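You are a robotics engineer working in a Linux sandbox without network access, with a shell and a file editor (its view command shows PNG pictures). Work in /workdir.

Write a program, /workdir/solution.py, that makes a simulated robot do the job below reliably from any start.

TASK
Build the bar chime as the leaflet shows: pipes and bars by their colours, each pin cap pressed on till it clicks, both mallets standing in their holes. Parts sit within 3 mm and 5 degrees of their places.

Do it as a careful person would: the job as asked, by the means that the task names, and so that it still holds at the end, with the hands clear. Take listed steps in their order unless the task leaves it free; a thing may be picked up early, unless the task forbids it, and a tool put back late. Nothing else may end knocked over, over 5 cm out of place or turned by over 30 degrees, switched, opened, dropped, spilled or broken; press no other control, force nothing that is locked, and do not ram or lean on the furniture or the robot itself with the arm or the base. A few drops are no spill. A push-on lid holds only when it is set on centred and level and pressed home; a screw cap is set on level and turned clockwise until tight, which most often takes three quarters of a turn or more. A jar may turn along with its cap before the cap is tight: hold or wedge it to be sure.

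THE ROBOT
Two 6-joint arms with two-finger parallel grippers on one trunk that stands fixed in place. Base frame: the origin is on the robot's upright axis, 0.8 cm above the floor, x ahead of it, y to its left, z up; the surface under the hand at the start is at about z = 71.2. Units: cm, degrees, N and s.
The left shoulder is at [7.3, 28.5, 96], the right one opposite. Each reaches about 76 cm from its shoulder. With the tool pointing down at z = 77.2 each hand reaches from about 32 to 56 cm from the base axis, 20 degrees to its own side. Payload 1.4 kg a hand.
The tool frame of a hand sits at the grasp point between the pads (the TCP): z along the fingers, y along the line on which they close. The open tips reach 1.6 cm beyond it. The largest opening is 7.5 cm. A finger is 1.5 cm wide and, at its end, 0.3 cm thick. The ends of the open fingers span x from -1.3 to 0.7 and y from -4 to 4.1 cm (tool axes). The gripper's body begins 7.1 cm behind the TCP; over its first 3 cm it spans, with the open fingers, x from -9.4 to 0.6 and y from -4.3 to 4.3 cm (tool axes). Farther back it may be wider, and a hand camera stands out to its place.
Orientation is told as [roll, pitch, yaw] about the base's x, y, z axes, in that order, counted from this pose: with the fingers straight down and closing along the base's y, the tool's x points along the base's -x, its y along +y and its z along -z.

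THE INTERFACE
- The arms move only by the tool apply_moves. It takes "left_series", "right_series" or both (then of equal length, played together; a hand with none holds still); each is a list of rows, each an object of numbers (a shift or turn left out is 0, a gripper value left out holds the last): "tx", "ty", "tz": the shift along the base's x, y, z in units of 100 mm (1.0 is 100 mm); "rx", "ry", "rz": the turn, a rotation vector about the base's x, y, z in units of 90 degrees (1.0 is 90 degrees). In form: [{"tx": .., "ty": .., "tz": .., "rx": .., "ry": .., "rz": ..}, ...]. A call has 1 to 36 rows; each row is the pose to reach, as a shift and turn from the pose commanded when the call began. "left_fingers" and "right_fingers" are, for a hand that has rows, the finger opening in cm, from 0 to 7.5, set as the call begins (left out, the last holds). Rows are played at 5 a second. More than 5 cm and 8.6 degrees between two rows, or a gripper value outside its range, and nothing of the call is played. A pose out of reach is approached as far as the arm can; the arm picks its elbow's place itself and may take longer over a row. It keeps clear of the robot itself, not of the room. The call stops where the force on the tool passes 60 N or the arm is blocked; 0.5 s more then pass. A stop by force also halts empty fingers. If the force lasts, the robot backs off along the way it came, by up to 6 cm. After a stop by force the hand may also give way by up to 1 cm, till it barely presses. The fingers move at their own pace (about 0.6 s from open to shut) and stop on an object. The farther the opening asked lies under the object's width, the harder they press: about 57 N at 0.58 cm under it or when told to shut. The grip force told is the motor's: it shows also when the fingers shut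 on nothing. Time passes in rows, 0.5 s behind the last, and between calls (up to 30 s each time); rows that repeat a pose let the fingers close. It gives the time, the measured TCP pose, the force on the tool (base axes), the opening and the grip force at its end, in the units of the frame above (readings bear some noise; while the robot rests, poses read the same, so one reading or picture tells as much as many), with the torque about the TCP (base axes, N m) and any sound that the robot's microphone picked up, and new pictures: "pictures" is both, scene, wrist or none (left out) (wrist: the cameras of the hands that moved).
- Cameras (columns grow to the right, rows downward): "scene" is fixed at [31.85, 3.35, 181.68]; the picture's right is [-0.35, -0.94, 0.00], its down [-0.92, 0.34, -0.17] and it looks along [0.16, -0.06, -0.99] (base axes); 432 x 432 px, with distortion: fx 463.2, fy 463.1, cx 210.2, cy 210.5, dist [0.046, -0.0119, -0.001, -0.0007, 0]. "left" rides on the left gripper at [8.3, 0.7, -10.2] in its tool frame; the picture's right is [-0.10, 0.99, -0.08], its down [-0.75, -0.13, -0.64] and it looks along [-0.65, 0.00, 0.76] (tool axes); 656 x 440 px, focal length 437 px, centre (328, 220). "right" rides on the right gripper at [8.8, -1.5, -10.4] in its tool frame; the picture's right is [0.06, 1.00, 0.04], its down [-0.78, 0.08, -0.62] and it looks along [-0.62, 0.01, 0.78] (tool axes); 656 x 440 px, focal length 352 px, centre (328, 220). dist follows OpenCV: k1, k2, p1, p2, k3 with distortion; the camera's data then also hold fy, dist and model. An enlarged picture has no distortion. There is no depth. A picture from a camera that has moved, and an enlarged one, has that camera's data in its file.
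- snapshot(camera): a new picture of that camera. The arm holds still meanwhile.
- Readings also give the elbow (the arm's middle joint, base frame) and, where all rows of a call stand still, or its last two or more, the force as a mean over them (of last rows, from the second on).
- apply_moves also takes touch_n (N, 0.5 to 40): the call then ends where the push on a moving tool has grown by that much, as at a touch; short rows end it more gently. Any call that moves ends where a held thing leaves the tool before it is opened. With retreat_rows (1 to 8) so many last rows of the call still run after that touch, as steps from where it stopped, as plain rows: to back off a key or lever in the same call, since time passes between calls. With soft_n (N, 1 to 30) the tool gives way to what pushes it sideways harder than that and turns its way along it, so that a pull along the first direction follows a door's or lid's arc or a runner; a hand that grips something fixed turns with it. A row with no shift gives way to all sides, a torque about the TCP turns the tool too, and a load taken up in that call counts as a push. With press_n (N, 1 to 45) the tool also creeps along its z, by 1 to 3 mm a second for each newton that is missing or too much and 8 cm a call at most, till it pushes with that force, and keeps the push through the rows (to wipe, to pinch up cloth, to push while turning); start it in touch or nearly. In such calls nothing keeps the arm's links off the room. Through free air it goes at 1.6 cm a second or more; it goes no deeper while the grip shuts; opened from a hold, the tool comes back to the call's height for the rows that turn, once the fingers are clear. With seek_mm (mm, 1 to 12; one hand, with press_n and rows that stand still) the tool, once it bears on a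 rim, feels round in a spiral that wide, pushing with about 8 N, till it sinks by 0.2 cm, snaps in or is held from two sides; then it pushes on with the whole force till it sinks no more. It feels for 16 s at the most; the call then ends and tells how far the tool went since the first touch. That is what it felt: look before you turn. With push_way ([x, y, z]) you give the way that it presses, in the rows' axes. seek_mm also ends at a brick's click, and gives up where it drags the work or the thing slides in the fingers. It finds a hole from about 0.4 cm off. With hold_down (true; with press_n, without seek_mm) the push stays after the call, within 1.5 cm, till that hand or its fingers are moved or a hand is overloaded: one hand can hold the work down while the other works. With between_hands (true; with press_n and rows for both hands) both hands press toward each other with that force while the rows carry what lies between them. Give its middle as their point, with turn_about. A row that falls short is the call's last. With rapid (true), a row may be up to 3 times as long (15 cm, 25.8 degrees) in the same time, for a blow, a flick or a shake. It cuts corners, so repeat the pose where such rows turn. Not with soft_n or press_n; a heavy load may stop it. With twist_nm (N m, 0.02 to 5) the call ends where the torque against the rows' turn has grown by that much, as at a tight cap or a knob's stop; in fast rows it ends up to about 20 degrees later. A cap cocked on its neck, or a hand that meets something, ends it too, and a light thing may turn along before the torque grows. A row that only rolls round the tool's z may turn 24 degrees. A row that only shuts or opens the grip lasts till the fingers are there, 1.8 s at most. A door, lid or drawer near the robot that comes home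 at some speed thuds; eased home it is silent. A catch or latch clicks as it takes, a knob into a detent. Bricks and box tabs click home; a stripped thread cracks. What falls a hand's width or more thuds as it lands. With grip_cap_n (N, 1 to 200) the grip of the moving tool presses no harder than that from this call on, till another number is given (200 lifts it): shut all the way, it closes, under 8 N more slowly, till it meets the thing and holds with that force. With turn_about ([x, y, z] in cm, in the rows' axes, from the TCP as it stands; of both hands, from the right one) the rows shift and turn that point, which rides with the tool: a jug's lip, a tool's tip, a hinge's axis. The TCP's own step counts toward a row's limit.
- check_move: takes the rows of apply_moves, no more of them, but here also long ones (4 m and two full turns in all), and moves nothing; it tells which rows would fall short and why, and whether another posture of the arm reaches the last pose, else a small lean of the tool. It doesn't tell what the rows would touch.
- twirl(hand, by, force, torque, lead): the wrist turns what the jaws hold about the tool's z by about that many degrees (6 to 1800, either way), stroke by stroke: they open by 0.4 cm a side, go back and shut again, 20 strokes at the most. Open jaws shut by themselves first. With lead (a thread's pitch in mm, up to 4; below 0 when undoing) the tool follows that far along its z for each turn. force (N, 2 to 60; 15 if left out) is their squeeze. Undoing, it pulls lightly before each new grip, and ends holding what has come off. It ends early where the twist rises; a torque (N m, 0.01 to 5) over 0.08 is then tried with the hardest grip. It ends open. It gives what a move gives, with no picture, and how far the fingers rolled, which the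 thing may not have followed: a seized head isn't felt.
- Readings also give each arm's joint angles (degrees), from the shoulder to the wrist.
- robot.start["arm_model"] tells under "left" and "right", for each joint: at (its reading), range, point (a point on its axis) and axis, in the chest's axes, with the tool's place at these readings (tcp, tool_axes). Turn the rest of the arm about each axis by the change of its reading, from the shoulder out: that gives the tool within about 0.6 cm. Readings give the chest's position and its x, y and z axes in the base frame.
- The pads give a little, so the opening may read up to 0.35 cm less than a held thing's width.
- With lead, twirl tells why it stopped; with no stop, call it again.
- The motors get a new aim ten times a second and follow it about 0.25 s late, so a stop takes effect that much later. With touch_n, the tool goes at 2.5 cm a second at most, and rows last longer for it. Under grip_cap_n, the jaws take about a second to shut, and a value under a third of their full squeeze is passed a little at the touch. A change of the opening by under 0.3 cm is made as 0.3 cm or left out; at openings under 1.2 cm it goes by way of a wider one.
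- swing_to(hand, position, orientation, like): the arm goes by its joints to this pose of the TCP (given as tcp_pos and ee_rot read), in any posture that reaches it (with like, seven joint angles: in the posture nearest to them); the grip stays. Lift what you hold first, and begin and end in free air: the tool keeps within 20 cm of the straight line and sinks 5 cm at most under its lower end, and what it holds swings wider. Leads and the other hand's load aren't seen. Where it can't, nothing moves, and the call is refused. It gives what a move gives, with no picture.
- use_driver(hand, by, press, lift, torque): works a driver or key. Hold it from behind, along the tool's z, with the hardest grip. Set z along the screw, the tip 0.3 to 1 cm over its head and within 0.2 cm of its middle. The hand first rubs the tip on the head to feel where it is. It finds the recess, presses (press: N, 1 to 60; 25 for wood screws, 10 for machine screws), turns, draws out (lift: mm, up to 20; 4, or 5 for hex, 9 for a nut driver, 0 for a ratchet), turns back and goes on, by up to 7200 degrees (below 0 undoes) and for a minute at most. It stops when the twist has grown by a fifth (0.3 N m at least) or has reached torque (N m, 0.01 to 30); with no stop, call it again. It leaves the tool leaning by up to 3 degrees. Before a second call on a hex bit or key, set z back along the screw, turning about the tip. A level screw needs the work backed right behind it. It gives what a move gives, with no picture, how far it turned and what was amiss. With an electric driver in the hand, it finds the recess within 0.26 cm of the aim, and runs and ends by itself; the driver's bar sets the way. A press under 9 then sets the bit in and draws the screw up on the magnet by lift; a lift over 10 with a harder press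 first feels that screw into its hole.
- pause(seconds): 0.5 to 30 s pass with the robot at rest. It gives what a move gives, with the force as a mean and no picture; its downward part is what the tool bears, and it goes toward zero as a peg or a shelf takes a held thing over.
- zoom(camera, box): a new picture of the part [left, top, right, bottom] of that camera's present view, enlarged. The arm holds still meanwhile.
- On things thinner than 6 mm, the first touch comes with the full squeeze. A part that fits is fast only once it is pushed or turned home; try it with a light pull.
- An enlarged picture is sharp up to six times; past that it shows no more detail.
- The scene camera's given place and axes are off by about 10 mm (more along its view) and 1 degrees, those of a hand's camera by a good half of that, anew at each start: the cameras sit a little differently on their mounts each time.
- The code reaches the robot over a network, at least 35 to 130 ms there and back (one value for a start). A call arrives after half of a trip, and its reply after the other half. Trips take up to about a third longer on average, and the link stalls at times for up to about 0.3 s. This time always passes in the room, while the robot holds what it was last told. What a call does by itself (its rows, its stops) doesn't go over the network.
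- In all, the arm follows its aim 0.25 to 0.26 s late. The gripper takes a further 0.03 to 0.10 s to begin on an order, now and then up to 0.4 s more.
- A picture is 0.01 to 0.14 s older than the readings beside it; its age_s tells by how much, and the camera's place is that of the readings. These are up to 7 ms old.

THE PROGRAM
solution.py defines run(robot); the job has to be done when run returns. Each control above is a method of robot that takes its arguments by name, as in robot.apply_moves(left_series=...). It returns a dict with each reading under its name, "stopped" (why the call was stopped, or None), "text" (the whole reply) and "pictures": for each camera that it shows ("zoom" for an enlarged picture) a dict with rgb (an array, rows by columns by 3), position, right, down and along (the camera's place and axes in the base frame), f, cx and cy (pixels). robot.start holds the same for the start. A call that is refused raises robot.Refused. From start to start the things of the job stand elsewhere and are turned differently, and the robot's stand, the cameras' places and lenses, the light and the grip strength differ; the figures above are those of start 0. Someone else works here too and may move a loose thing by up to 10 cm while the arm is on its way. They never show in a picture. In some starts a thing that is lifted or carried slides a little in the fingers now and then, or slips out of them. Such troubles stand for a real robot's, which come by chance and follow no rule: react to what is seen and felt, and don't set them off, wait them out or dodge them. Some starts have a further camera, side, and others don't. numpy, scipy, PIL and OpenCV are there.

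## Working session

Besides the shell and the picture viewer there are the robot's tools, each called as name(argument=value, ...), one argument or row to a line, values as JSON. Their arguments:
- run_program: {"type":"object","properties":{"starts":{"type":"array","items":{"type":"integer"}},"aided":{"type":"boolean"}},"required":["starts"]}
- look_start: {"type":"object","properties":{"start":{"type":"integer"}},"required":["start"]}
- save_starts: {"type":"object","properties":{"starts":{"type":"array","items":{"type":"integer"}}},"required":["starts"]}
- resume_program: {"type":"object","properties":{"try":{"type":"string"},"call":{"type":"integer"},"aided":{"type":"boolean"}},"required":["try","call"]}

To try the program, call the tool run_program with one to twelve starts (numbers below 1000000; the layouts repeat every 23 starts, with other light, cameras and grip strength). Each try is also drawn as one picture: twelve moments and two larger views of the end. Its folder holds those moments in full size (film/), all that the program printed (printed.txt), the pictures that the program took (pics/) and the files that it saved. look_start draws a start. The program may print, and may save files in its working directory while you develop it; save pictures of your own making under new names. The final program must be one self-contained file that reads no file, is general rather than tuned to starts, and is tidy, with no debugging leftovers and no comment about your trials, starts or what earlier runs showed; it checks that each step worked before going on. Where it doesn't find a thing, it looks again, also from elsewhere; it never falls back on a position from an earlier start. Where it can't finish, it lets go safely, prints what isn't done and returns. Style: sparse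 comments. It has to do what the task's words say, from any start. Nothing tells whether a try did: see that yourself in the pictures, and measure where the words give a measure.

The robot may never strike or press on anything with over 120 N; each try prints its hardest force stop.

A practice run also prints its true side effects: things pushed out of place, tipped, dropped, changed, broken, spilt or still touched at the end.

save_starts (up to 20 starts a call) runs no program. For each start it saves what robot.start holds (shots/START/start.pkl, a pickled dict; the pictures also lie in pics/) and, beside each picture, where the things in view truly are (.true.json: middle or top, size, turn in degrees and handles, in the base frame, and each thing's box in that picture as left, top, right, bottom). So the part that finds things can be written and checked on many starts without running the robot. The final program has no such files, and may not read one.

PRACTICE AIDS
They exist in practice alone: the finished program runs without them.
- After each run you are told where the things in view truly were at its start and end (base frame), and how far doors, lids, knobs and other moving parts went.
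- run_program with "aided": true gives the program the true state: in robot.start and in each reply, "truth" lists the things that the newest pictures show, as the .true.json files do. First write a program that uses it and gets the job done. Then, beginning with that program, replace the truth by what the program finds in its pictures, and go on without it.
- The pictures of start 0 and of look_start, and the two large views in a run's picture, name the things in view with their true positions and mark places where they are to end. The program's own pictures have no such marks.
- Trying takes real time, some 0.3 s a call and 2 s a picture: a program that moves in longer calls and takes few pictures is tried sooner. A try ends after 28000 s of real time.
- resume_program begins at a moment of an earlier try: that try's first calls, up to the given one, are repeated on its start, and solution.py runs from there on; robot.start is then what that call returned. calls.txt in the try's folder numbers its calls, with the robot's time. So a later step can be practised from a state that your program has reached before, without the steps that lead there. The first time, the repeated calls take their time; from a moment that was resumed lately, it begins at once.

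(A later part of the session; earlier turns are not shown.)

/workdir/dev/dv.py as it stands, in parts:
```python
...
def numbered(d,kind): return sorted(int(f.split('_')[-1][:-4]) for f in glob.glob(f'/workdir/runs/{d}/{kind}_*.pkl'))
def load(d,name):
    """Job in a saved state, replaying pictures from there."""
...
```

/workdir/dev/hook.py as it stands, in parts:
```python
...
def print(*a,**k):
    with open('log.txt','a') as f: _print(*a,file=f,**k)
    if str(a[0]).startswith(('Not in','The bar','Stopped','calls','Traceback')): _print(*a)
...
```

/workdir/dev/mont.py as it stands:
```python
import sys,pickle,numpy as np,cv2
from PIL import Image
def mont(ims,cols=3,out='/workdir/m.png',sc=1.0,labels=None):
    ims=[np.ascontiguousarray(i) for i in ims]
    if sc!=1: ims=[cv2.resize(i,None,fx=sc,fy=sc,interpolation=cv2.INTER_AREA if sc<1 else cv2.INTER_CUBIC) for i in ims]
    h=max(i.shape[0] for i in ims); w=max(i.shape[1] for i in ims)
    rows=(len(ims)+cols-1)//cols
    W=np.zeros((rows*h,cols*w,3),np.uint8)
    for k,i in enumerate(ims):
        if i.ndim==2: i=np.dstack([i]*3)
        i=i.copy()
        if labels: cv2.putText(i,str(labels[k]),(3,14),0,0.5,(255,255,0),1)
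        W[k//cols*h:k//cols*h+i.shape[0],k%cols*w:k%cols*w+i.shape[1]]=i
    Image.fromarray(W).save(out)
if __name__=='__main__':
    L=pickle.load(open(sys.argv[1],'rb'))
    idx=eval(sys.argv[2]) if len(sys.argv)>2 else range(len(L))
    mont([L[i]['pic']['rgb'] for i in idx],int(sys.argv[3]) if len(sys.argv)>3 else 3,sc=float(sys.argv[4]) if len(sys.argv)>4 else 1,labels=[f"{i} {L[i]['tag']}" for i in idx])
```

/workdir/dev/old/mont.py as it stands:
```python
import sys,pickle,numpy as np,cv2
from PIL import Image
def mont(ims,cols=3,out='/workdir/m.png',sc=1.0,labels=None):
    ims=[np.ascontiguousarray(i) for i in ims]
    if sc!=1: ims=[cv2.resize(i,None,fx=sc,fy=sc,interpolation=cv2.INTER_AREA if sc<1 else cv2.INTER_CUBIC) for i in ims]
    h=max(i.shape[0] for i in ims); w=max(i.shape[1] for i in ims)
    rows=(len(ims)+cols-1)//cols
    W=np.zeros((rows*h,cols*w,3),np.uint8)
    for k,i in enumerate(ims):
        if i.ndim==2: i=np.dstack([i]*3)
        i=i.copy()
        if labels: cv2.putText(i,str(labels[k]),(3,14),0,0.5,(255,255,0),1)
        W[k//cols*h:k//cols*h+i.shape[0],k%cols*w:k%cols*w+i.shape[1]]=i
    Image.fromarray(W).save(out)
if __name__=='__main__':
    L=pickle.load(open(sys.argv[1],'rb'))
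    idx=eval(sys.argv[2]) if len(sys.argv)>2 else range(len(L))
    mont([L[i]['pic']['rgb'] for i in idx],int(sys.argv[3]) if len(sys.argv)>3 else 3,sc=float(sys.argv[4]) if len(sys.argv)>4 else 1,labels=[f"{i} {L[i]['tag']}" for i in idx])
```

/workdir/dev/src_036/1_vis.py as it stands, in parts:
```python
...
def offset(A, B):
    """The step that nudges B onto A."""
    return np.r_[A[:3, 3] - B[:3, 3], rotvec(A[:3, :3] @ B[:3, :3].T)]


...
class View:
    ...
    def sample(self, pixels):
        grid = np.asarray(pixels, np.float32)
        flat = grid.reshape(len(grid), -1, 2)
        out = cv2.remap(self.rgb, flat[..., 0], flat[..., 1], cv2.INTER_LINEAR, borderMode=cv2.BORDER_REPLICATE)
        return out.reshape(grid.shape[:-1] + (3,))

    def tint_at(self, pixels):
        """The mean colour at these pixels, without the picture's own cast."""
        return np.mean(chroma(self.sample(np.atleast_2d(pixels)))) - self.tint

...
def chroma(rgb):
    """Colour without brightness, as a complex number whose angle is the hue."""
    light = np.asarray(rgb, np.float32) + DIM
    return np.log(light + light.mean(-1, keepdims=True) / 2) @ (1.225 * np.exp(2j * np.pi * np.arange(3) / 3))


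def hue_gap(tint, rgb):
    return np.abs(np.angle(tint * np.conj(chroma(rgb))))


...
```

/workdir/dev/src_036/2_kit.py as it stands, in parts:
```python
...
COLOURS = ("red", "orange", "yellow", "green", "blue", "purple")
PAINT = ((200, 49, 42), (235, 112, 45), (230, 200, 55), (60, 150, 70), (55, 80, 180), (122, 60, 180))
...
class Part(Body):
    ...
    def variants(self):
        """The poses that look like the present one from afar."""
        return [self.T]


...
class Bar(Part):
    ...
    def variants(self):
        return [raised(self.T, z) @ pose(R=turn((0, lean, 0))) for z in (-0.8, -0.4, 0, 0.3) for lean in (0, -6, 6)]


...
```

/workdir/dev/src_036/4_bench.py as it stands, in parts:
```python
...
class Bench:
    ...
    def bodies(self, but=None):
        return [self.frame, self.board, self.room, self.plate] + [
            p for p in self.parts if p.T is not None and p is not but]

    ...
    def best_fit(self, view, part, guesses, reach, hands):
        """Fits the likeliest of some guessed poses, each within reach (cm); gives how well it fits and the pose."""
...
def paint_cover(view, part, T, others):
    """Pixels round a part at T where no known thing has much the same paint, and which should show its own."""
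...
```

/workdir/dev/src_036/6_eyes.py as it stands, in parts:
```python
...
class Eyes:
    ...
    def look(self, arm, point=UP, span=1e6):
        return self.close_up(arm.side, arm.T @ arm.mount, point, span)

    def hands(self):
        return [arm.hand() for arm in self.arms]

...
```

```bash
cd /workdir/dev && cat ../src/*.py > lib.py && cat y2.py && cat x10.py && cat z2.py z2s.py && sed -n 1,60p ../runs/036_start70/log.txt | cut -c1-220
```

```text
from dv import *
ims=[];lab=[]
for a in sys.argv[1:]:
    d,n=a.split(':'); d=d.replace('_','_start'); n=next(k for k in numbered(d,'lo') if k>=int(n))
    J,S=load(d,f'lo_{n}'); B=J.bench; arm=J.arms[S['arm']]; part=B.parts[S['part']]
    v=J.look(arm, part.T[:3, 3], 4 + 2.5 * np.linalg.norm(part.high - part.low))
    ims.append(draw(v,[Edges(v,part,B.bodies(part)+J.hands(),3)])); lab.append(a+' exp')
    sh,T=B.best_fit(v,part,part.variants(),1.3,J.hands()) if not isinstance(part,Cap) else B.fit_cap(v,part,J.hands())
    print(a,n,part.name,sh,part.T[:3,3],None if T is None else offset(T,part.T),'q',arm.inverse(arm.read))
    if T is not None: part.T=T
    ims.append(draw(v,[Edges(v,part,B.bodies(part)+J.hands(),3)])); lab.append('%.2f'%sh)
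mont(ims,2,labels=lab)
from dv import *
ims=[];lab=[]
for a in sys.argv[1:]:
    d,n=a.split(':'); d=d.replace('_','_start'); J,v=mosaic(d,int(n)); B=J.bench
    ims.append(flat(v,B,[Edges(v,p,B.bodies(),3) for p in B.parts if p.T is not None and not p.done],cell=.1,xr=(-35,11),yr=(-52,24))); lab.append(a)
mont(ims,2,labels=lab)
from dv import *
# replay all locates (non-cap) -> pickle of results
out={}; dirs=[d.split('/')[-1] for d in sorted(glob.glob('/workdir/runs/03[2-5]_*')+glob.glob('/workdir/runs/028_*'))]
for d in dirs[int(sys.argv[2])::2]:
    for n in numbered(d,'lo'):
        S=pickle.load(open(f'/workdir/runs/{d}/lo_{n}.pkl','rb'))
        if 12<=S['part']<18: continue
        J,S=load(d,f'lo_{n}'); B=J.bench; arm=J.arms[S['arm']]; part=B.parts[S['part']]
        v=J.look(arm, part.T[:3, 3], 4 + 2.5 * np.linalg.norm(part.high - part.low))
        sh,T=B.best_fit(v,part,part.variants(),1.3,J.hands())
        out[d,n]=(part.name,sh,None if T is None else offset(T,part.T))
pickle.dump(out,open(f'z2_{sys.argv[1]}{sys.argv[2]}.pkl','wb'))
from dv import *
A,B=[{**pickle.load(open(f'z2_{t}0.pkl','rb')),**pickle.load(open(f'z2_{t}1.pkl','rb'))} for t in sys.argv[1:3]]
for name in dict.fromkeys(v[0] for v in A.values()):
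    K=[k for k in A if A[k][0]==name and A[k][1]>.6 and B[k][1]>.6]
    print(name,len(K),*[(np.mean([D[k][1] for k in K]).round(2).item(),np.std([D[k][2] for k in K],0)[2:5]) for D in (A,B)])
for k in A:
    a,b=A[k],B[k]
    if (a[1]>.6)!=(b[1]>.6) or a[1]>.6 and (np.abs(a[2]-b[2])>np.array([.2,.2,.2,3,3,3])*(.4 if sys.argv[1][0]=="s" else 1)).any(): print(k,a[0],round(a[1],2),a[2],round(b[1],2),b[2])
SURVEY 58 redp -10,-27,-1.1; orap -6,-36,-2.0; yelp -12,-16,-2.7; grep -16,-29,-3.7; blup -12,-32,-4.3; purp -2,-20,-5.1; redb -14,27,-6.7; orab -14,38,-6.8; yelb -14,21,-6.7; greb -14,32,-6.6; blub -15,-1,-6.8; purb -20
kept 58 call 58
58 red pipe left (45, 0, 0.8)  81.3
   dip (2.4, -0.15) [-0.01 -0.08  0.04] [-0.02 -0.09  0.39]
   moved [-0.11 -0.1  -0.09] width -0.12 hold [ 0.07  0.    0.07  0.    0.21 -0.  ]
   dip (2.6, 1.5) [-0.14 -0.06 -0.21] [-0.11 -0.04  0.14]
   sight 71  [0.8, 0.77, 0.85, 0.85] foot [-0.16 -0.02  1.65] lean [ 0.3 -0.9] dhold [ 0.  -0.  -0.1 -0.9  0.   0.9] lag [-0.11 -0.04  0.14]
   dip (1.2, np.float64(-0.95)) [-0.11 -0.05 -0.16] [0.   0.   0.06]
   sight 75  [0.89, 0.8, 0.84, 0.84] foot [-0.08  0.02 -0.91] lean [ 0.1 -0.1] dhold [ 0.  -0.   0.   0.   0.1 -0. ] lag [0.   0.02 0.06]
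   sight 80  [0.86, 0.64, 0.81, 0.82] foot [-0.03 -0.   -6.39] lean [0.1 0.2] dhold  lag [-0.27 -0.1  -0.27]
80 orange pipe right (60, 0, 0.8) relay 127.0
Looking again: the orange pipe is not where it was.
SURVEY 94 orap -13,-16,-1.9; yelp -6,-37,-2.7; grep -16,-29,-3.7; blup -12,-32,-4.3; purp -2,-20,-5.1; redb -14,27,-6.7; orab -14,38,-6.8; yelb -14,21,-6.7; greb -14,32,-6.6; blub -15,-1,-6.8; purb -20,-1,-6.7; pinc -20,
kept 94 call 94
94 orange pipe left (18, 0, 0.8)  159.6
   dip (2.4, -0.15) [-0.01  0.02 -0.27] [ 0.04 -0.    0.37]
   moved [ 0.05  0.13 -0.77] width -0.06 hold [0.07 0.   0.17 0.   0.39 0.  ]
   dip (2.6, 1.5) [-0.04  0.07 -0.21] [0.02 0.04 0.22]
   sight 107  [0.79, 0.68, 0.87, 0.81] foot [0.04 0.09 1.69] lean [ 0.2 -0.7] dhold [ 0.  -0.  -0.  -0.8  0.6  0.3] lag [0.02 0.04 0.22]
   dip (1.2, np.float64(-0.95)) [ 0.01  0.   -0.07] [ 0.04 -0.01  0.19]
   sight 111  [0.84, 0.89, 0.89, 0.79] foot [-0.09 -0.07 -0.78] lean [-0.5  0.1] dhold [ 0.  -0.  -0.   0.1 -0.2 -0. ] lag [ 0.08 -0.01  0.19]
   sight 116  [0.99, 0.74, 0.9, 0.78] foot [ 0.01  0.07 -5.52] lean [-0.4 -0.6] dhold  lag [-0.25  0.01 -0.38]
116 yellow pipe right (60, 0, 0.8) relay 205.4
   dip (2.4, -0.15) [-0.11 -0.01 -0.37] [-0.07  0.05  0.46]
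   moved [-0.58 -0.6   0.04] width -0.09 hold [ 0.22  0.    0.12  0.    0.21 -0.  ]
Looking again: INJECTED lift.
SURVEY 137 yelp -7,-36,-2.7; grep -16,-29,-3.7; blup -12,-32,-4.3; purp -2,-20,-5.1; redb -14,27,-6.8; orab -14,38,-6.8; yelb -14,21,-6.7; greb -14,32,-6.6; blub -15,-1,-6.8; purb -20,-1,-6.7; pinc -20,-40,-7.1; pinc -19
kept 137 call 137
137 yellow pipe right (60, 0, 0.8) relay 256.9
   dip (2.4, -0.15) [0.   0.06 0.08] [0.02 0.05 0.34]
   moved [-0.7  -0.3   0.05] width -0.09 hold [ 0.17  0.   -0.01  0.    0.51  0.  ]
   dip (1.8, -0.25) [-0.09 -0.05 -0.17] [0.2  0.5  1.46]
149 yellow pipe left (10, 0, 0.8)  251.4
Looking again: the yellow pipe is not where it was.
SURVEY 163 yelp -14,12,-2.7; grep -16,-29,-3.7; blup -12,-32,-4.3; purp -2,-20,-5.1; redb -14,27,-6.7; orab -14,38,-6.8; yelb -14,21,-6.7; greb -14,32,-6.6; blub -15,-1,-6.8; purb -20,-1,-6.7; pinc -20,-40,-7.1; pinc -19
kept 163 call 163
163 yellow pipe left (39, 0, 0.8)  317.2
   dip (2.4, -0.15) [ 0.01 -0.02  0.04] [ 0.01 -0.05  0.14]
   moved [-0.11 -0.39  0.95] width -0.06 hold [ 0.03  0.   -0.07  0.    0.36 -0.  ]
   dip (2.6, 1.5) [-0.14  0.   -0.16] [-0.03  0.04  0.15]
   sight 176  [0.82, 0.67, 0.86, 0.75] foot [0.15 0.06 1.68] lean [-0.9 -0.4] dhold [-0.1 -0.  -0.  -0.4 -0.4  0.3] lag [-0.03  0.04  0.15]
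   dip (1.2, np.float64(-0.95)) [-0.08  0.03 -0.08] [0.04 0.06 0.17]
   sight 180  [0.9, 0.83, 0.86, 0.76] foot [-0.02  0.08 -0.83] lean [-0.2  0. ] dhold [ 0.  0. -0.  0. -0. -0.] lag [0.08 0.06 0.17]
   sight 185  [0.92, 0.73, 0.81, 0.72] foot [-0.05  0.   -4.72] lean [0.1 0.2] dhold  lag [-0.2   0.05 -0.44]
185 green pipe left (45, 0, 0.8)  378.3
   dip (2.4, -0.15) [-0.04 -0.09 -0.04] [0.   0.04 0.36]
   moved [-0.09 -0.15 -0.06] width -0.12 hold [0.15 0.   0.08 0.   0.08 0.  ]
   dip (2.6, 1.5) [-0.03  0.12 -0.06] [-0.08  0.09  0.22]
   sight 198  [0.74, 0.72, 0.86, 0.73] foot [-0.05  0.17  1.82] lean [ 0.  -1.4] dhold [-0.  -0.  -0.1 -1.1  0.   1.1] lag [-0.08  0.09  0.22]
   dip (1.2, np.float64(-0.95)) [-0.05 -0.07 -0.19] [0.1  0.1  0.28]
   sight 202  [0.9, 0.85, 0.75, 0.74] foot [-0.04 -0.07 -0.8 ] lean [-0.2 -0.2] dhold [-0.  -0.   0.  -0.1  0.1  0.1] lag [0.14 0.11 0.28]
   sight 207  [0.91, 0.86, 0.76, 0.72] foot [ 0.06 -0.   -3.74] lean [0.1 0.1] dhold  lag [-0.25 -0.01 -0.37]
207 blue pipe left (52, 0, 0.8)  421.6
   dip (2.4, -0.15) [-0.17  0.03 -0.48] [ 0.05 -0.06  0.47]
   moved [-0.15 -0.15 -0.08] width -0.15 hold [ 0.29  0.    0.11  0.    0.25 -0.  ]
   dip (2.6, 1.5) [-0.16 -0.01 -0.16] [0.07 0.12 0.32]
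Looking again: INJECTED hover.
SURVEY 232 blup 0,-6,0.6; purp -2,-20,-5.1; redb -14,27,-6.7; orab -14,38,-6.8; yelb -14,21,-6.7; greb -14,32,-6.6; blub -15,-1,-6.8; purb -20,-1,-6.7; pinc -20,-40,-7.1; pinc -17,-35,-7.1; pinc -19,-31,-7.1; pinc -20,-1
kept 232 call 232
232 blue pipe left (0, 0, 0.8)  460.4
```

```bash
cd /workdir && cat src/1_vis.py
```

```text
import functools
import itertools
from collections import namedtuple
from contextlib import suppress

import cv2
import numpy as np
from scipy.linalg import block_diag
from scipy.optimize import least_squares, linear_sum_assignment
from scipy.sparse.csgraph import dijkstra
from scipy.spatial import ConvexHull
from scipy.spatial.distance import cdist
from scipy.spatial.transform import Rotation

UP = np.array([0.0, 0.0, 1.0])
BACKDROP = (170, 170, 175)
DIM = 12.0


# ---------------------------------------------------------------- geometry

def unit(v):
    v = np.asarray(v, float)
    return v / np.maximum(np.linalg.norm(v, axis=-1, keepdims=True), 1e-12)


def pose(p=(0, 0, 0), R=None):
    T = np.eye(4)
    T[:3, 3] = p
    if R is not None:
        T[:3, :3] = R
    return T


def turn(rotvec_deg):
    return Rotation.from_rotvec(np.array(rotvec_deg, float), degrees=True).as_matrix()


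def rotvec(R):
    return Rotation.from_matrix(np.array(R[:3, :3])).as_rotvec(degrees=True)


def inv(T):
    return pose(-T[:3, :3].T @ T[:3, 3], T[:3, :3].T)


def carry(T, points):
    return np.asarray(points, float) @ T[:3, :3].T + T[:3, 3]


def nudged(T, step):
    """T shifted by step[:3] (cm) and turned about its own origin by step[3:] (degrees)."""
    return pose(T[:3, 3] + step[:3], turn(step[3:]) @ T[:3, :3])


def offset(A, B):
    """The step that nudges B onto A."""
    return np.r_[A[:3, 3] - B[:3, 3], rotvec(A[:3, :3] @ B[:3, :3].T)]


def raised(T, height):
    lifted = T.copy()
    lifted[..., 2, 3] += height
    return lifted


def swing(a, b):
    """The smallest turn (a rotation vector in degrees) from direction a to direction b."""
    axis = np.cross(a, b)
    return unit(axis + [1e-9, 0, 0]) * np.degrees(np.arctan2(np.linalg.norm(axis), np.dot(a, b)))


def spun(T, angle):
    return T @ pose(R=turn((0, 0, angle)))


# ---------------------------------------------------------------- pictures

class View:
    """A picture with its camera; T is the camera's pose (right, down, along)."""

    def __init__(self, picture):
        self.rgb = np.asarray(picture["rgb"], np.float32)
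        u, _, v = np.linalg.svd(np.array([picture[k] for k in ("right", "down", "along")], float).T)
        self.told = pose(picture["position"], u @ v)
        self.T = self.told
        self.f = float(picture["f"])
        self.centre = np.array([picture["cx"], picture["cy"]], float) - 0.5
        self.size = np.array(self.rgb.shape[1::-1])
        self.tint, self.gain = 0j, 1.0
        if picture.get("dist") is not None:
            lens = np.array([[self.f, 0, self.centre[0]], [0, self.f, self.centre[1]], [0, 0, 1]])
            raw = lens.copy()
            raw[1, 1] = picture.get("fy", self.f)
            self.rgb = cv2.undistort(self.rgb, raw, np.array(picture["dist"], float), None, lens)

    def project(self, points):
        q = (np.asarray(points, float) - self.T[:3, 3]) @ self.T[:3, :3]
        return q[..., :2] / np.maximum(q[..., 2:], 1e-3) * self.f + self.centre

    def rays(self, pixels):
        x = (np.asarray(pixels, float) - self.centre) / self.f
        return unit(np.concatenate([x, np.ones_like(x[..., :1])], -1) @ self.T[:3, :3].T)

    def on_level(self, pixels, z):
        d = self.rays(pixels)
        return self.T[:3, 3] + d * (z - self.T[2, 3]) / d[..., 2:]

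    def shifted(self, T, shift):
        """T moved so that it shows so many pixels farther on, on its level rather than up or down."""
        eye, ray, weights = self.T[:3, 3], self.rays(self.project(T[:3, 3]) + shift), np.array([1, 1, 10])
        return pose(eye + ray * ((T[:3, 3] - eye) @ (weights * ray)) / (ray @ (weights * ray)), T[:3, :3])

    def inside(self, pixels, margin=3):
        return ((pixels > margin) & (pixels < self.size - 1 - margin)).all(-1)

    def slope(self, corner, cells, shrink):
        """The direction of the colour change in a shrunk window of the picture (3 along x, 3 along y)."""
        window = cv2.warpAffine(self.rgb, np.c_[np.eye(2), -corner], tuple(cells * shrink),
                                flags=cv2.INTER_NEAREST, borderMode=cv2.BORDER_REPLICATE)
        small = np.log(cv2.GaussianBlur(cv2.resize(window, tuple(cells), interpolation=cv2.INTER_AREA), (0, 0), 0.8) + DIM)
        g = np.concatenate([cv2.Sobel(small, -1, 1, 0), cv2.Sobel(small, -1, 0, 1)], 2) / 8
        return g / (np.linalg.norm(g, axis=2, keepdims=True) + 0.04)

    def scale(self, point):
        """Pixels per cm at this point."""
        return self.f / max((point - self.T[:3, 3]) @ self.T[:3, 2], 1.0)

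    def sample(self, pixels):
        grid = np.asarray(pixels, np.float32)
        flat = grid.reshape(len(grid), -1, 2)
        out = cv2.remap(self.rgb, flat[..., 0], flat[..., 1], cv2.INTER_LINEAR, borderMode=cv2.BORDER_REPLICATE)
        return out.reshape(grid.shape[:-1] + (3,))

    def tint_at(self, pixels):
        """The mean colour at these pixels, without the picture's own cast."""
        return np.mean(chroma(self.sample(np.atleast_2d(pixels)))) - self.tint

    def sharpen(self, tiles):
        """Enlarges the picture and lays enlarged tiles into it, matched to its colours."""
        gain = tiles[0].f / self.f
        coarse = cv2.resize(self.rgb, None, fx=gain, fy=gain, interpolation=cv2.INTER_LINEAR)
        self.rgb, self.f, self.centre = coarse.copy(), tiles[0].f, (self.centre + 0.5) * gain - 0.5
        self.size = np.array(coarse.shape[1::-1])
        for tile in tiles:
            k = self.f / tile.f
            laid = cv2.warpAffine(np.dstack([tile.rgb, np.ones_like(tile.rgb[..., 0])]),
                                  np.c_[k * np.eye(2), self.centre - k * tile.centre], tuple(self.size))
            covered = laid[..., 3] > 0.99
            fine = laid[covered, :3]
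            self.rgb[covered] = fine * np.median((coarse[covered] + 1) / (fine + 1), axis=0)


def chroma(rgb):
    """Colour without brightness, as a complex number whose angle is the hue."""
    light = np.asarray(rgb, np.float32) + DIM
    return np.log(light + light.mean(-1, keepdims=True) / 2) @ (1.225 * np.exp(2j * np.pi * np.arange(3) / 3))


def hue_gap(tint, rgb):
    return np.abs(np.angle(tint * np.conj(chroma(rgb))))


def grain(rgb, floor):
    """The way the edges run at each pixel, as a complex number with twice the angle of their normal."""
    light = np.log(cv2.GaussianBlur(rgb, (0, 0), 0.7) + DIM)
    slope = (cv2.Sobel(light, -1, 1, 0) + 1j * cv2.Sobel(light, -1, 0, 1)) / 8
    return np.mean(slope ** 2, axis=2) / (np.mean(abs(slope) ** 2, axis=2) + floor ** 2)


# ---------------------------------------------------------------- shapes

class Solid:
    """A convex shape in its body's axes, held as planes for ray casting."""

    rounding = 0.0

    def __init__(self, corners, colour, drawn=True):
        self.corners = np.asarray(corners, float)
        self.colour = np.array(colour, float)
        self.drawn = drawn
        self.planes = np.unique(ConvexHull(self.corners).equations.round(6), axis=0)
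        self.middle = (self.corners.min(0) + self.corners.max(0)) / 2
        self.half = self.corners.max(0) - self.middle
        self.radius = np.linalg.norm(self.corners - self.middle, axis=1).max()

    def faces(self, eye, points):
        """Which points of its surface are not hidden by the shape itself."""
        front = self.planes[self.planes[:, :3] @ eye + self.planes[:, 3] > 0]
        return (points @ front[:, :3].T + front[:, 3] > -0.04).any(1)

    def hit(self, eye, rays):
        """Distance along each ray (inf where it misses) and the normal there."""
        slope = rays @ self.planes[:, :3].T
        slope[np.abs(slope) < 1e-9] = 1e-9
        t = -(self.planes[:, :3] @ eye + self.planes[:, 3]) / slope
        entry = np.where(slope < 0, t, -np.inf)
        near, far = entry.max(1), np.where(slope > 0, t, np.inf).min(1)
        return np.where((near < far) & (near > 0), near, np.inf), self.planes[entry.argmax(1), :3]


def line_samples(a, b, step):
    n = int(np.clip(np.linalg.norm(b - a) / step, 1, 40))
    return a + np.outer((np.arange(n) + 0.5) / n, b - a), np.tile(unit(b - a), (n, 1))


def ring_samples(centre, u, v, step):
    n = int(np.clip(2 * np.pi * np.linalg.norm(u) / step, 10, 60))
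    a = np.arange(n)[:, None] * 2 * np.pi / n
    return centre + np.cos(a) * u + np.sin(a) * v, unit(np.cos(a) * v - np.sin(a) * u)


class Block(Solid):
    """A six-sided shape, its corners ordered by x, then y, then z."""

    def outline(self, eye, step):
        return [line_samples(self.corners[i], self.corners[i | bit], step)
                for i in range(8) for bit in (1, 2, 4) if not i & bit]


class Box(Block):
    def __init__(self, x, y, length, width, bottom, top, colour, drawn=True):
        super().__init__([(x + i * length / 2, y + j * width / 2, z)
                          for i in (-1, 1) for j in (-1, 1) for z in (bottom, top)], colour, drawn)


class Round(Solid):
    """An upright cylinder or cone stump; a very flat one stands for a hole or a mark."""

    def __init__(self, x, y, radius, bottom, top, colour, top_radius=None, drawn=True):
        self.ends = [(np.array([x, y, bottom]), radius), (np.array([x, y, top]), top_radius or radius)]
        self.rounding = radius
        a = np.arange(24) * np.pi / 12
        ring = np.c_[np.cos(a), np.sin(a), 0 * a]
        super().__init__(np.vstack([c + r * ring for c, r in self.ends]), colour, drawn)

    def outline(self, eye, step):
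        (low, r0), (high, r1) = self.ends
        rings = [ring_samples(c, np.array([r, 0, 0]), np.array([0, r, 0]), step) for c, r in self.ends]
        if high[2] - low[2] < 0.04:
            return rings[1:]
        e = eye - low
        ratio = (r0 + (r1 - r0) * e[2] / (high[2] - low[2])) / max(np.hypot(e[0], e[1]), 1e-6)
        if abs(ratio) < 1:
            for side in (-1, 1):
                a = np.arctan2(e[1], e[0]) + side * np.arccos(ratio)
                out = np.array([np.cos(a), np.sin(a), 0])
                rings.append(line_samples(low + r0 * out, high + r1 * out, step))
        return rings


class Ball:
    drawn = True

    def __init__(self, z, radius, colour):
        self.middle, self.radius, self.colour = np.array([0, 0, z]), radius, np.array(colour, float)
        self.half, self.rounding = np.full(3, radius), radius

    def faces(self, eye, points):
        return np.ones(len(points), bool)

    def hit(self, eye, rays):
        along = rays @ (self.middle - eye)
        gap = along ** 2 - np.sum((self.middle - eye) ** 2) + self.radius ** 2
        t = along - np.sqrt(np.maximum(gap, 0))
        return np.where((gap > 0) & (t > 0), t, np.inf), unit(eye + t[:, None] * rays - self.middle)

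    def outline(self, eye, step):
        d = eye - self.middle
        k = min(self.radius ** 2 / (d @ d), 0.99)
        u = unit(np.cross(d, [0.3, 0.9, 0.1])) * self.radius * np.sqrt(1 - k)
        return [ring_samples(self.middle + k * d, u, np.cross(unit(d), u), step)]


class Body:
    def __init__(self, solids, T=None):
        self.solids, self.T = solids, T
        self.low = np.min([s.middle - s.half for s in solids], axis=0)
        self.high = np.max([s.middle + s.half for s in solids], axis=0)

    def gaps(self, centres, radii, most):
        """How far each of these spheres stays from the body, counted up to most."""
        local = carry(inv(self.T), centres.reshape(-1, 3))
        radii = np.broadcast_to(radii, centres.shape[:-1]).ravel()
        gaps, near = np.full(len(local), float(most)), np.arange(len(local))
        for k in (2, 1, 0):
            along = local[near, k]
            near = near[np.maximum(self.low[k] - along, along - self.high[k]) < radii[near] + most]
        local, radii = local[near], radii[near]
        for solid in self.solids if len(near) else ():
            if solid.half[2] > 0.02:
                x, y, z = (np.abs(local - solid.middle) - solid.half).T
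                level = beyond(x + solid.rounding, y + solid.rounding) - solid.rounding
                gaps[near] = np.minimum(gaps[near], beyond(level, z) - radii)
        return gaps.reshape(centres.shape[:-1])


def beyond(a, b):
    """The signed distance from a corner, given the distances from its two sides."""
    return np.where((a > 0) & (b > 0), np.sqrt(a * a + b * b), np.maximum(a, b))


def cast(view, pixels, bodies):
    """What each pixel shows: distance, id of the solid and its rough colour."""
    rays = view.rays(pixels)
    depth, owner = np.full(len(rays), np.inf), np.zeros(len(rays), np.int64)
    colour = np.tile(np.array(BACKDROP, float), (len(rays), 1))
    for body in bodies:
        eye, local = carry(inv(body.T), view.T[:3, 3]), rays @ body.T[:3, :3]
        for solid in body.solids:
            d = solid.middle - eye
            near = np.flatnonzero(d @ d - (local @ d) ** 2 < solid.radius ** 2)
            if len(near):
                t, normal = solid.hit(eye, local[near])
                first = t < depth[near]
                k = near[first]
                depth[k], owner[k] = t[first], id(solid)
                colour[k] = np.outer(0.55 + 0.45 * np.maximum(normal[first] @ body.T[2, :3], 0), solid.colour)
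    return depth, owner, colour


class Edges:
    """The visible edge points of one body in one view, with the colour step expected across each."""

    def __init__(self, view, body, others, spacing=5.0, limit=900):
        self.view, self.body = view, body
        eye = carry(inv(body.T), view.T[:3, 3])
        points, tangents, owner = [], [], []
        for solid in body.solids:
            if solid.drawn:
                p, t = map(np.vstack, zip(*solid.outline(eye, spacing * np.linalg.norm(solid.middle - eye) / view.f)))
                front = solid.faces(eye, p)
                points.append(p[front])
                tangents.append(t[front])
                owner.append(np.full(front.sum(), id(solid)))
        self.points, self.tangents, self.owner = np.vstack(points), np.vstack(tangents), np.concatenate(owner)
        self.keep(view.inside(self.pixels()))
        pixels, normals = self.pixels(), self.normals()
        bodies = [body] + [b for b in others if b is not body]
        n = len(pixels)
        depth, owner, colour = cast(view, np.vstack([pixels - 1.6 * normals, pixels + 1.6 * normals]), bodies)
        depth, owner, colour = depth.reshape(2, n), owner.reshape(2, n), colour.reshape(2, n, 3)
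        distance = np.linalg.norm(self.points - eye, axis=1)
        slack = 0.05 + 7 * distance / view.f
        step = np.log(colour[1] + DIM) - np.log(colour[0] + DIM)
        own = owner == self.owner
        size = np.linalg.norm(step, axis=1)
        grey = (owner[0] != owner[1]) & (size < 1.5) & (abs(chroma(colour)) < 0.12).all(0)
        chosen = np.flatnonzero(own.any(0) & (own | (depth > distance - slack)).all(0) & (grey | (size > 0.1)))
        chosen = chosen[np.linspace(0, len(chosen) - 1, min(limit, len(chosen))).astype(int)]
        self.keep(chosen)
        self.step, self.grey = unit(step[chosen]), grey[chosen]
        hued = (abs(chroma(colour[1]) - chroma(colour[0])) > 0.45) & (colour.max(2) > 50).all(0)
        self.stress = np.eye(3) - 0.25 * hued[chosen, None, None]  # between two hues, shadows count for little

    def keep(self, which):
        self.points, self.tangents, self.owner = self.points[which], self.tangents[which], self.owner[which]

    def pixels(self):
        return self.view.project(carry(self.body.T, self.points))

    def normals(self):
        ahead = self.view.project(carry(self.body.T, self.points + 0.01 * self.tangents)) - self.pixels()
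        return unit(ahead[:, ::-1] * [1, -1])

    def match(self, reach):
        """Looks along each normal for the edge; sets normal, found (pixels) and weight (0 where none)."""
        pixels, self.normal = self.pixels(), self.normals()
        self.found, self.weight = pixels, np.zeros(len(pixels))
        if not len(pixels):
            return
        k = np.arange(-int(reach) - 3, int(reach) + 4)
        grid = pixels[:, None] + k[:, None] * self.normal[:, None]
        side = (self.normal[:, ::-1] * [1, -1])[:, None]
        profile = sum(self.view.sample(grid + s * side) for s in (-2, -1, 0, 1, 2)) / 5
        slope = (profile[:, 3:-1] - profile[:, 1:-3]) + 0.5 * (profile[:, 4:] - profile[:, :-4])
        step = np.log(profile[:, 4:] + DIM) - np.log(profile[:, :-4] + DIM)
        size, contrast = np.linalg.norm(slope, axis=2), np.linalg.norm(step, axis=2) * self.view.gain
        agree = np.sum(unit(step @ self.stress) * unit(self.step[:, None] @ self.stress), axis=2)
        agree[self.grey] = np.maximum(agree[self.grey], 0.6)  # grey on grey may be lighter or darker
        score = (contrast / (contrast + 0.15) * np.clip((agree + 0.1) / 0.8, 0, 1) * (contrast > 0.07))[:, 1:-1]
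        a, b, c = size[:, :-2], size[:, 1:-1], size[:, 2:]
        score = score * ((b >= a) & (b > c))
        best = (score * np.exp(-0.7 * (k[3:-3] / reach) ** 2)).argmax(1)
        row = np.arange(len(best))
        a, b, c = a[row, best], b[row, best], c[row, best]
        shift = k[3:-3][best] + np.clip(0.5 * (c - a) / np.maximum(2 * b - a - c, 1e-6), -0.5, 0.5)
        self.found, self.weight = pixels + shift[:, None] * self.normal, score[row, best]

    def errors(self):
        return np.sum((self.pixels() - self.found) * self.normal, axis=1)

    def support(self, within=1.5, which=...):
        borne_out = ((self.weight > 0.25) & (np.abs(self.errors()) < within))[which]
        return float(borne_out.mean()) if len(borne_out) else 0.0

    def gradients(self):
        """The points in the base frame, and how each one's error changes as it moves."""
        points, view = carry(self.body.T, self.points), self.view
        q = (points - view.T[:3, 3]) @ view.T[:3, :3]
        g = np.c_[self.normal, -np.sum(self.normal * q[:, :2], axis=1) / q[:, 2]] * view.f / q[:, 2:]
        return points, g @ view.T[:3, :3].T

    def expected_slopes(self):
        normals = self.normals()
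        return np.c_[normals[:, :1] * self.step, normals[:, 1:] * self.step].astype(np.float32)

    def agreement(self, poses, shrink):
        """How well the edges agree with the picture for each of these poses of the body."""
        pixels = self.view.project(self.points @ poses[:, :3, :3].swapaxes(1, 2) + poses[:, None, :3, 3])
        cells = self.view.size // shrink
        x, y = np.moveaxis(((pixels + 0.5) // shrink).clip(0, cells - 1).astype(int), -1, 0)
        along = np.einsum("pnc,nc->pn", self.view.slope(np.zeros(2), cells, shrink)[y, x], self.expected_slopes())
        return np.sum(np.maximum(along, 0) ** 2, axis=1)

    def best_shift(self, reach, shrink):
        """The picture shift (pixels) at which the edges agree best with the picture, and how well."""
        n = int(np.ceil(reach / shrink))
        pixels = self.pixels()
        shown = self.view.inside(pixels, 0)
        if not shown.any():
            return np.zeros(2), 0.0
        corner = np.floor(pixels[shown].min(0)) - (n + 2) * shrink
        cells = ((pixels[shown] - corner + 0.5) // shrink).astype(int)
        slope = self.view.slope(corner, cells.max(0) + n + 3, shrink)
        score = np.zeros((2 * n + 1, 2 * n + 1), np.float32)
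        for (x, y), w in zip(cells, self.expected_slopes()[shown]):
            score += np.maximum(slope[y - n:y + n + 1, x - n:x + n + 1] @ w, 0) ** 2
        y, x = np.unravel_index(score.argmax(), score.shape) if score.any() else (n, n)
        return shrink * np.array([x - n, y - n], float), float(score.max()) / len(pixels)

    def best_run(self, field, reach):
        """The picture shift at which the most edge runs with the field's grain, and how much of it (cm)."""
        pixels, n = self.pixels(), int(reach)
        lengths = 7.5 / np.exp(-cdist(pixels, pixels) ** 2 / 18).sum(1) / self.view.scale(self.body.T[:3, 3])
        field, score = np.pad(field, n), np.zeros((2 * n + 1, 2 * n + 1))
        for (x, y), way, length in zip(pixels.round().astype(int), (self.normals() @ [1, -1j]) ** 2, lengths):
            score += length * ((field[y:y + 2 * n + 1, x:x + 2 * n + 1] * way).real - 0.1)
        y, x = np.unravel_index(score.argmax(), score.shape)
        return np.array([x - n, y - n], float), score.max()


def support(edge_sets):
    """The share of the expected edge points that the pictures bear out, and their number."""
    count = sum(len(e.points) for e in edge_sets)
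    return sum(e.support() * len(e.points) for e in edge_sets) / max(count, 1), count


class Unknown:
    """A pose to be fitted, shared by some bodies or views; spread is its covariance beforehand."""

    def __init__(self, things, spread):
        self.things, self.prior, self.firmness = things, things[0].T, np.linalg.inv(spread)
        if getattr(things[0], "is_round", False):  # its spin doesn't show, so it is held
            self.firmness[3:, 3:] += 100 * np.outer(self.prior[:3, 2], self.prior[:3, 2])

    @property
    def T(self):
        return self.things[0].T

    def put(self, T):
        for thing in self.things:
            thing.T = T

    def effect(self, edges, points, slopes):
        sign = (edges.body in self.things) - (edges.view in self.things)
        return sign * np.c_[slopes, np.radians(np.cross(points - self.T[:3, 3], slopes))]


def refine(unknowns, make_edges, reaches):
    """Moves bodies and views till the edges fit; gives the last edges and the covariance."""
    firmness = block_diag(*[u.firmness for u in unknowns])
    for reach in reaches:
        edge_sets = make_edges()
        for edges in edge_sets:
            edges.match(reach)
        for _ in range(3):
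            H, g = firmness, firmness @ np.concatenate([offset(u.T, u.prior) for u in unknowns])
            for edges in edge_sets:
                points, slopes = edges.gradients()
                J, e = np.hstack([u.effect(edges, points, slopes) for u in unknowns]), edges.errors()
                w = edges.weight / (1 + (e / (0.4 + reach / 4)) ** 2) / (0.5 + reach / 4) ** 2
                H, g = H + J.T @ (J * w[:, None]), g + J.T @ (w * e)
            for u, step in zip(unknowns, np.linalg.solve(H, -g).reshape(-1, 6)):
                u.put(nudged(u.T, step))
    return edge_sets, np.linalg.inv(H)


def loose(shift, angle):
    """A pose covariance from standard deviations in cm and degrees."""
    return np.diag(np.r_[np.ones(3) * shift, np.ones(3) * angle] ** 2)


def aim_roughly(view, body, others, reach, turns=(0,), zooms=(0,)):
    """Turns the view's camera so that the body falls about where the picture shows it."""
    edges, start = Edges(view, body, others, limit=300), view.T
    if len(edges.points) < 20:
        return
    distance = np.linalg.norm(carry(body.T, edges.points).mean(0) - start[:3, 3])
    tries = []
    for angle in turns:
        for zoom in zooms:
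            view.T = nudged(start, np.r_[start[:3, 2] * zoom * distance, start[:3, 2] * angle])
            shift, score = edges.best_shift(reach, 3)
            middle = edges.pixels().mean(0)
            tries.append((score, nudged(view.T, np.r_[0, 0, 0, swing(view.rays(middle + shift), view.rays(middle))])))
    view.T = max(tries, key=lambda t: t[0])[1]
```

```bash
cd /workdir/dev && python y2.py 036_70:80 036_70:94 036_70:116 036_70:254 036_72:210
```

```text
036_70:80 82 orange pipe 0.9441484189400945 [72.21 -2.88 78.28] [-0.24 -0.49 -0.72 -0.67  0.3  -0.  ] q [21.49 74.68 38.53  3.99 83.25 -6.94]
036_70:94 96 orange pipe 0.8926448410170202 [53.48  7.22 78.29] [ 0.05  0.13 -0.77 -0.48 -0.04 -0.  ] q [25.32 57.08 54.44 48.96 87.63 -2.44]
036_70:116 118 yellow pipe 0.943245385144352 [72.57 -2.75 77.5 ] [-0.58 -0.6   0.04 -0.74  0.27  0.  ] q [21.26 77.58 33.77  5.77 83.27 -6.7 ]
036_70:254 257 purple pipe 0.12663610066263467 [63.89 11.82 75.15] [ 1.49 -1.44  0.34 -0.57  0.03 -0.  ] q [ 23.55  66.45  49.77  28.28 113.98  12.94]
036_72:210 213 purple pipe 0.10849394001638335 [41.6  -6.34 75.33] [-0.14 -1.87  0.3   0.02  0.02  0.  ] q [45.52 42.79 92.98 13.29 89.75  2.25]
```

View /workdir/m.png

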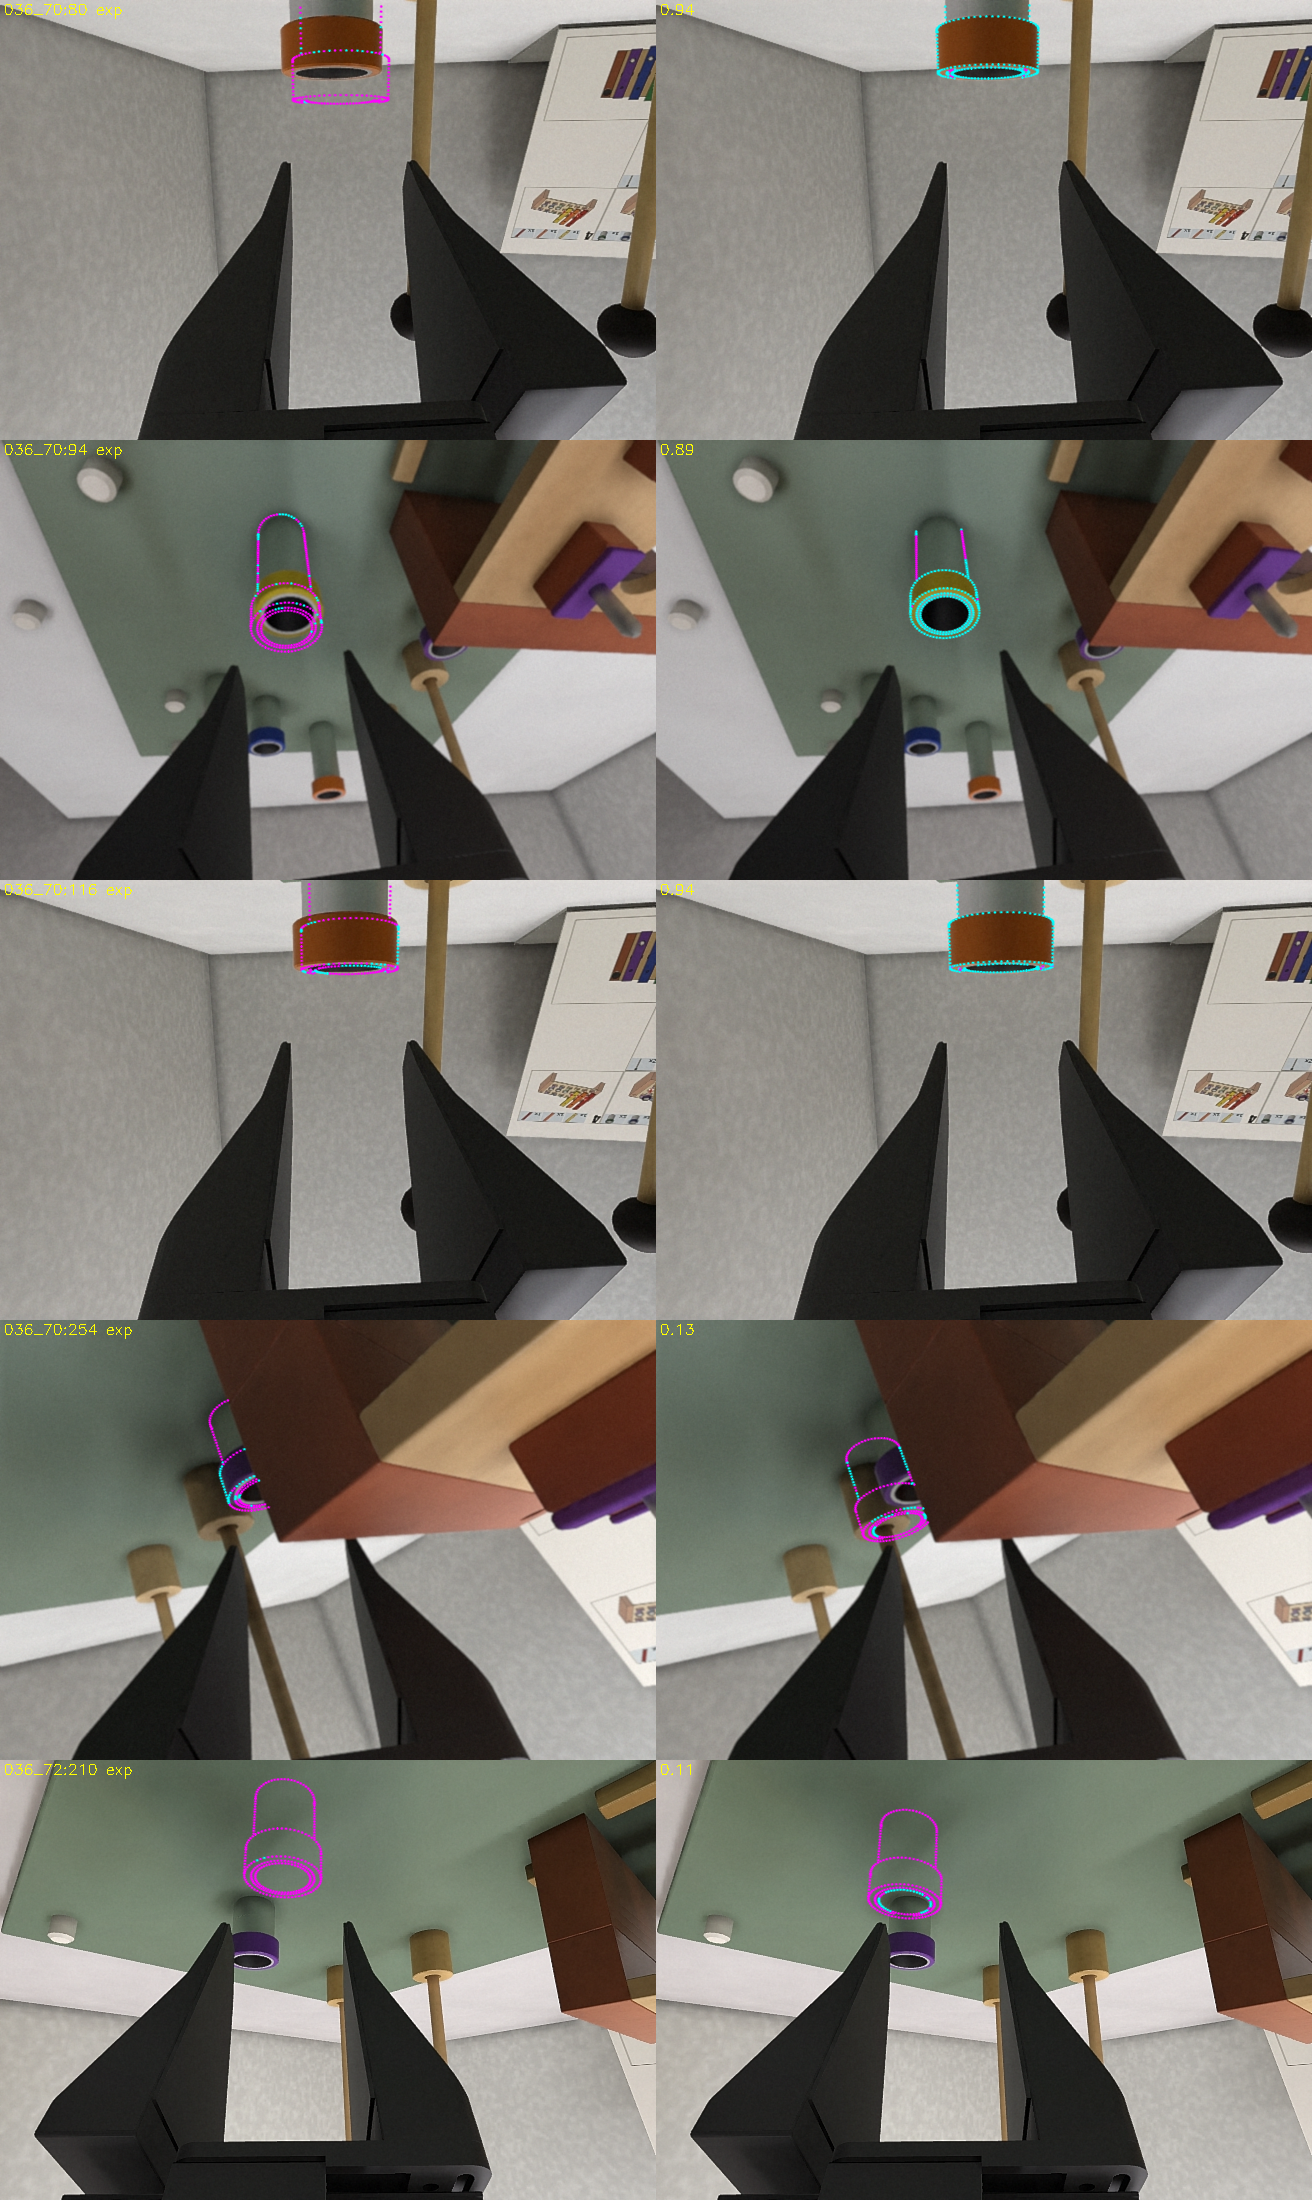

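```bash
cd /workdir/dev && cat > h2.py <<'E'
from dv import *
out=[]; dirs=[d.split('/')[-1] for d in sorted(glob.glob('/workdir/runs/03[2-6]_*')+glob.glob('/workdir/runs/02[358]_*'))]
for d in dirs[int(sys.argv[1])::2]:
    for n in numbered(d,'lo'):
        S=pickle.load(open(f'/workdir/runs/{d}/lo_{n}.pkl','rb'))
        if S['part']>=6: continue
        try:
            J,S=load(d,f'lo_{n}'); B=J.bench; arm=J.arms[S['arm']]; part=B.parts[S['part']]
            v=J.look(arm, part.T[:3, 3], 4 + 2.5 * np.linalg.norm(part.high - part.low))
        except Exception as e: print(d,n,e); continue
        sh,T=B.best_fit(v,part,part.variants(),1.3,J.hands())
        if sh<.6: continue
        px,pa=paint_cover(v,part,T,B.bodies(part)+J.hands())
        g=np.stack(np.meshgrid(np.arange(5,v.size[0],12),np.arange(5,v.size[1],12)),-1).reshape(-1,2).astype(float)
        c=chroma(v.sample(g)); br=v.sample(g).mean(1); grey=(abs(c)<.2)&(br>90)
        out.append((d,n,S['part'],sh,offset(T,part.T)[2],v.tint_at(px[pa]) if pa.any() else 0,np.median(c[grey].real)+1j*np.median(c[grey].imag) if grey.sum()>20 else 0,arm.side,T[2,2]))
pickle.dump(out,open(f'h2_{sys.argv[1]}.pkl','wb'))
E
(python h2.py 0 & python h2.py 1; wait); cat > h2s.py <<'E'
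from dv import *
O=pickle.load(open('h2_0.pkl','rb'))+pickle.load(open('h2_1.pkl','rb'))
print([round(float(np.angle(chroma(p))),2) for p in PAINT])
for k in range(6):
    R=[o for o in O if o[2]==k]
    for f in (0,1):
        h=np.array([np.angle((o[5]-f*o[6])/chroma(PAINT[k])) for o in R]); print(COLOURS[k],len(R),f,np.percentile(h,[0,3,10,50,90,97,100]),np.percentile([abs(o[5]-f*o[6]) for o in R],[0,50,100]))
for o in O:
    t=o[5]-o[6]; k=np.argmin([hue_gap(t,p) for p in PAINT])
    if k!=o[2] or abs(o[4])>.4: print(o[:3],k,round(o[3],2),round(o[4],2),np.round(np.angle(o[5]),2),np.round(o[6],2),round(o[8],2))
E
python h2s.py
```

```text
[0.06, 0.48, 0.93, 2.23, -2.35, -1.46]
red 44 0 [-0.11 -0.1  -0.05  0.06  0.17  0.19  0.21] [0.47 0.72 0.9 ]
red 44 1 [-0.14 -0.12 -0.11  0.03  0.13  0.17  0.2 ] [0.5  0.69 0.8 ]
orange 44 0 [-0.14 -0.12 -0.07 -0.    0.07  0.11  0.45] [0.54 0.73 0.98]
orange 44 1 [-0.12 -0.12 -0.11 -0.02  0.06  0.1   0.44] [0.57 0.7  0.97]
yellow 42 0 [-0.43 -0.42 -0.13 -0.04  0.02  0.06  0.07] [0.61 0.74 1.01]
yellow 42 1 [-0.52 -0.44 -0.09 -0.04  0.02  0.03  0.04] [0.58 0.71 0.93]
green 40 0 [-0.35 -0.25 -0.23 -0.11  0.04  0.11  0.33] [0.28 0.41 0.48]
green 40 1 [-0.14 -0.09 -0.07  0.03  0.12  0.16  0.19] [0.25 0.39 0.46]
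blue 44 0 [-0.11 -0.1  -0.1   0.01  0.15  0.19  0.32] [0.16 0.43 0.74]
blue 44 1 [-0.1  -0.08 -0.04  0.02  0.14  0.19  0.28] [0.22 0.5  0.77]
purple 42 0 [-0.24 -0.15 -0.11  0.02  0.27  0.38  0.4 ] [0.26 0.37 0.44]
purple 42 1 [-0.08 -0.08 -0.07 -0.03  0.03  0.05  0.07] [0.3  0.39 0.53]
('032_start33', 110, 2) 2 0.8 0.44 0.95 (0.03+0.06j) 1.0
('032_start47', 82, 1) 1 0.93 -0.81 0.47 (-0.01-0.01j) 1.0
('032_start47', 96, 1) 1 0.89 -0.9 0.48 (-0.01-0.01j) 1.0
('025_start11', 183, 5) 5 0.92 -0.42 -1.11 (0.09+0.07j) 1.0
('035_start57', 172, 5) 5 0.95 -0.44 -1.57 (-0.02-0j) 1.0
('036_start70', 82, 1) 1 0.94 -0.72 0.54 (0.03+0.02j) 1.0
('036_start70', 96, 1) 2 0.89 -0.77 0.93 0.02j 1.0
('036_start70', 118, 2) 1 0.94 0.04 0.54 (0.03+0.03j) 1.0
('036_start70', 139, 2) 1 0.91 0.05 0.54 (0.03+0.02j) 1.0
('036_start70', 152, 2) 1 0.8 0.87 0.5 (-0.02+0.06j) 1.0
('036_start70', 165, 2) 1 0.81 0.95 0.5 (0.01+0.01j) 1.0
('036_start79', 434, 5) 5 0.94 0.56 -1.31 (0.04+0.02j) 0.11
```

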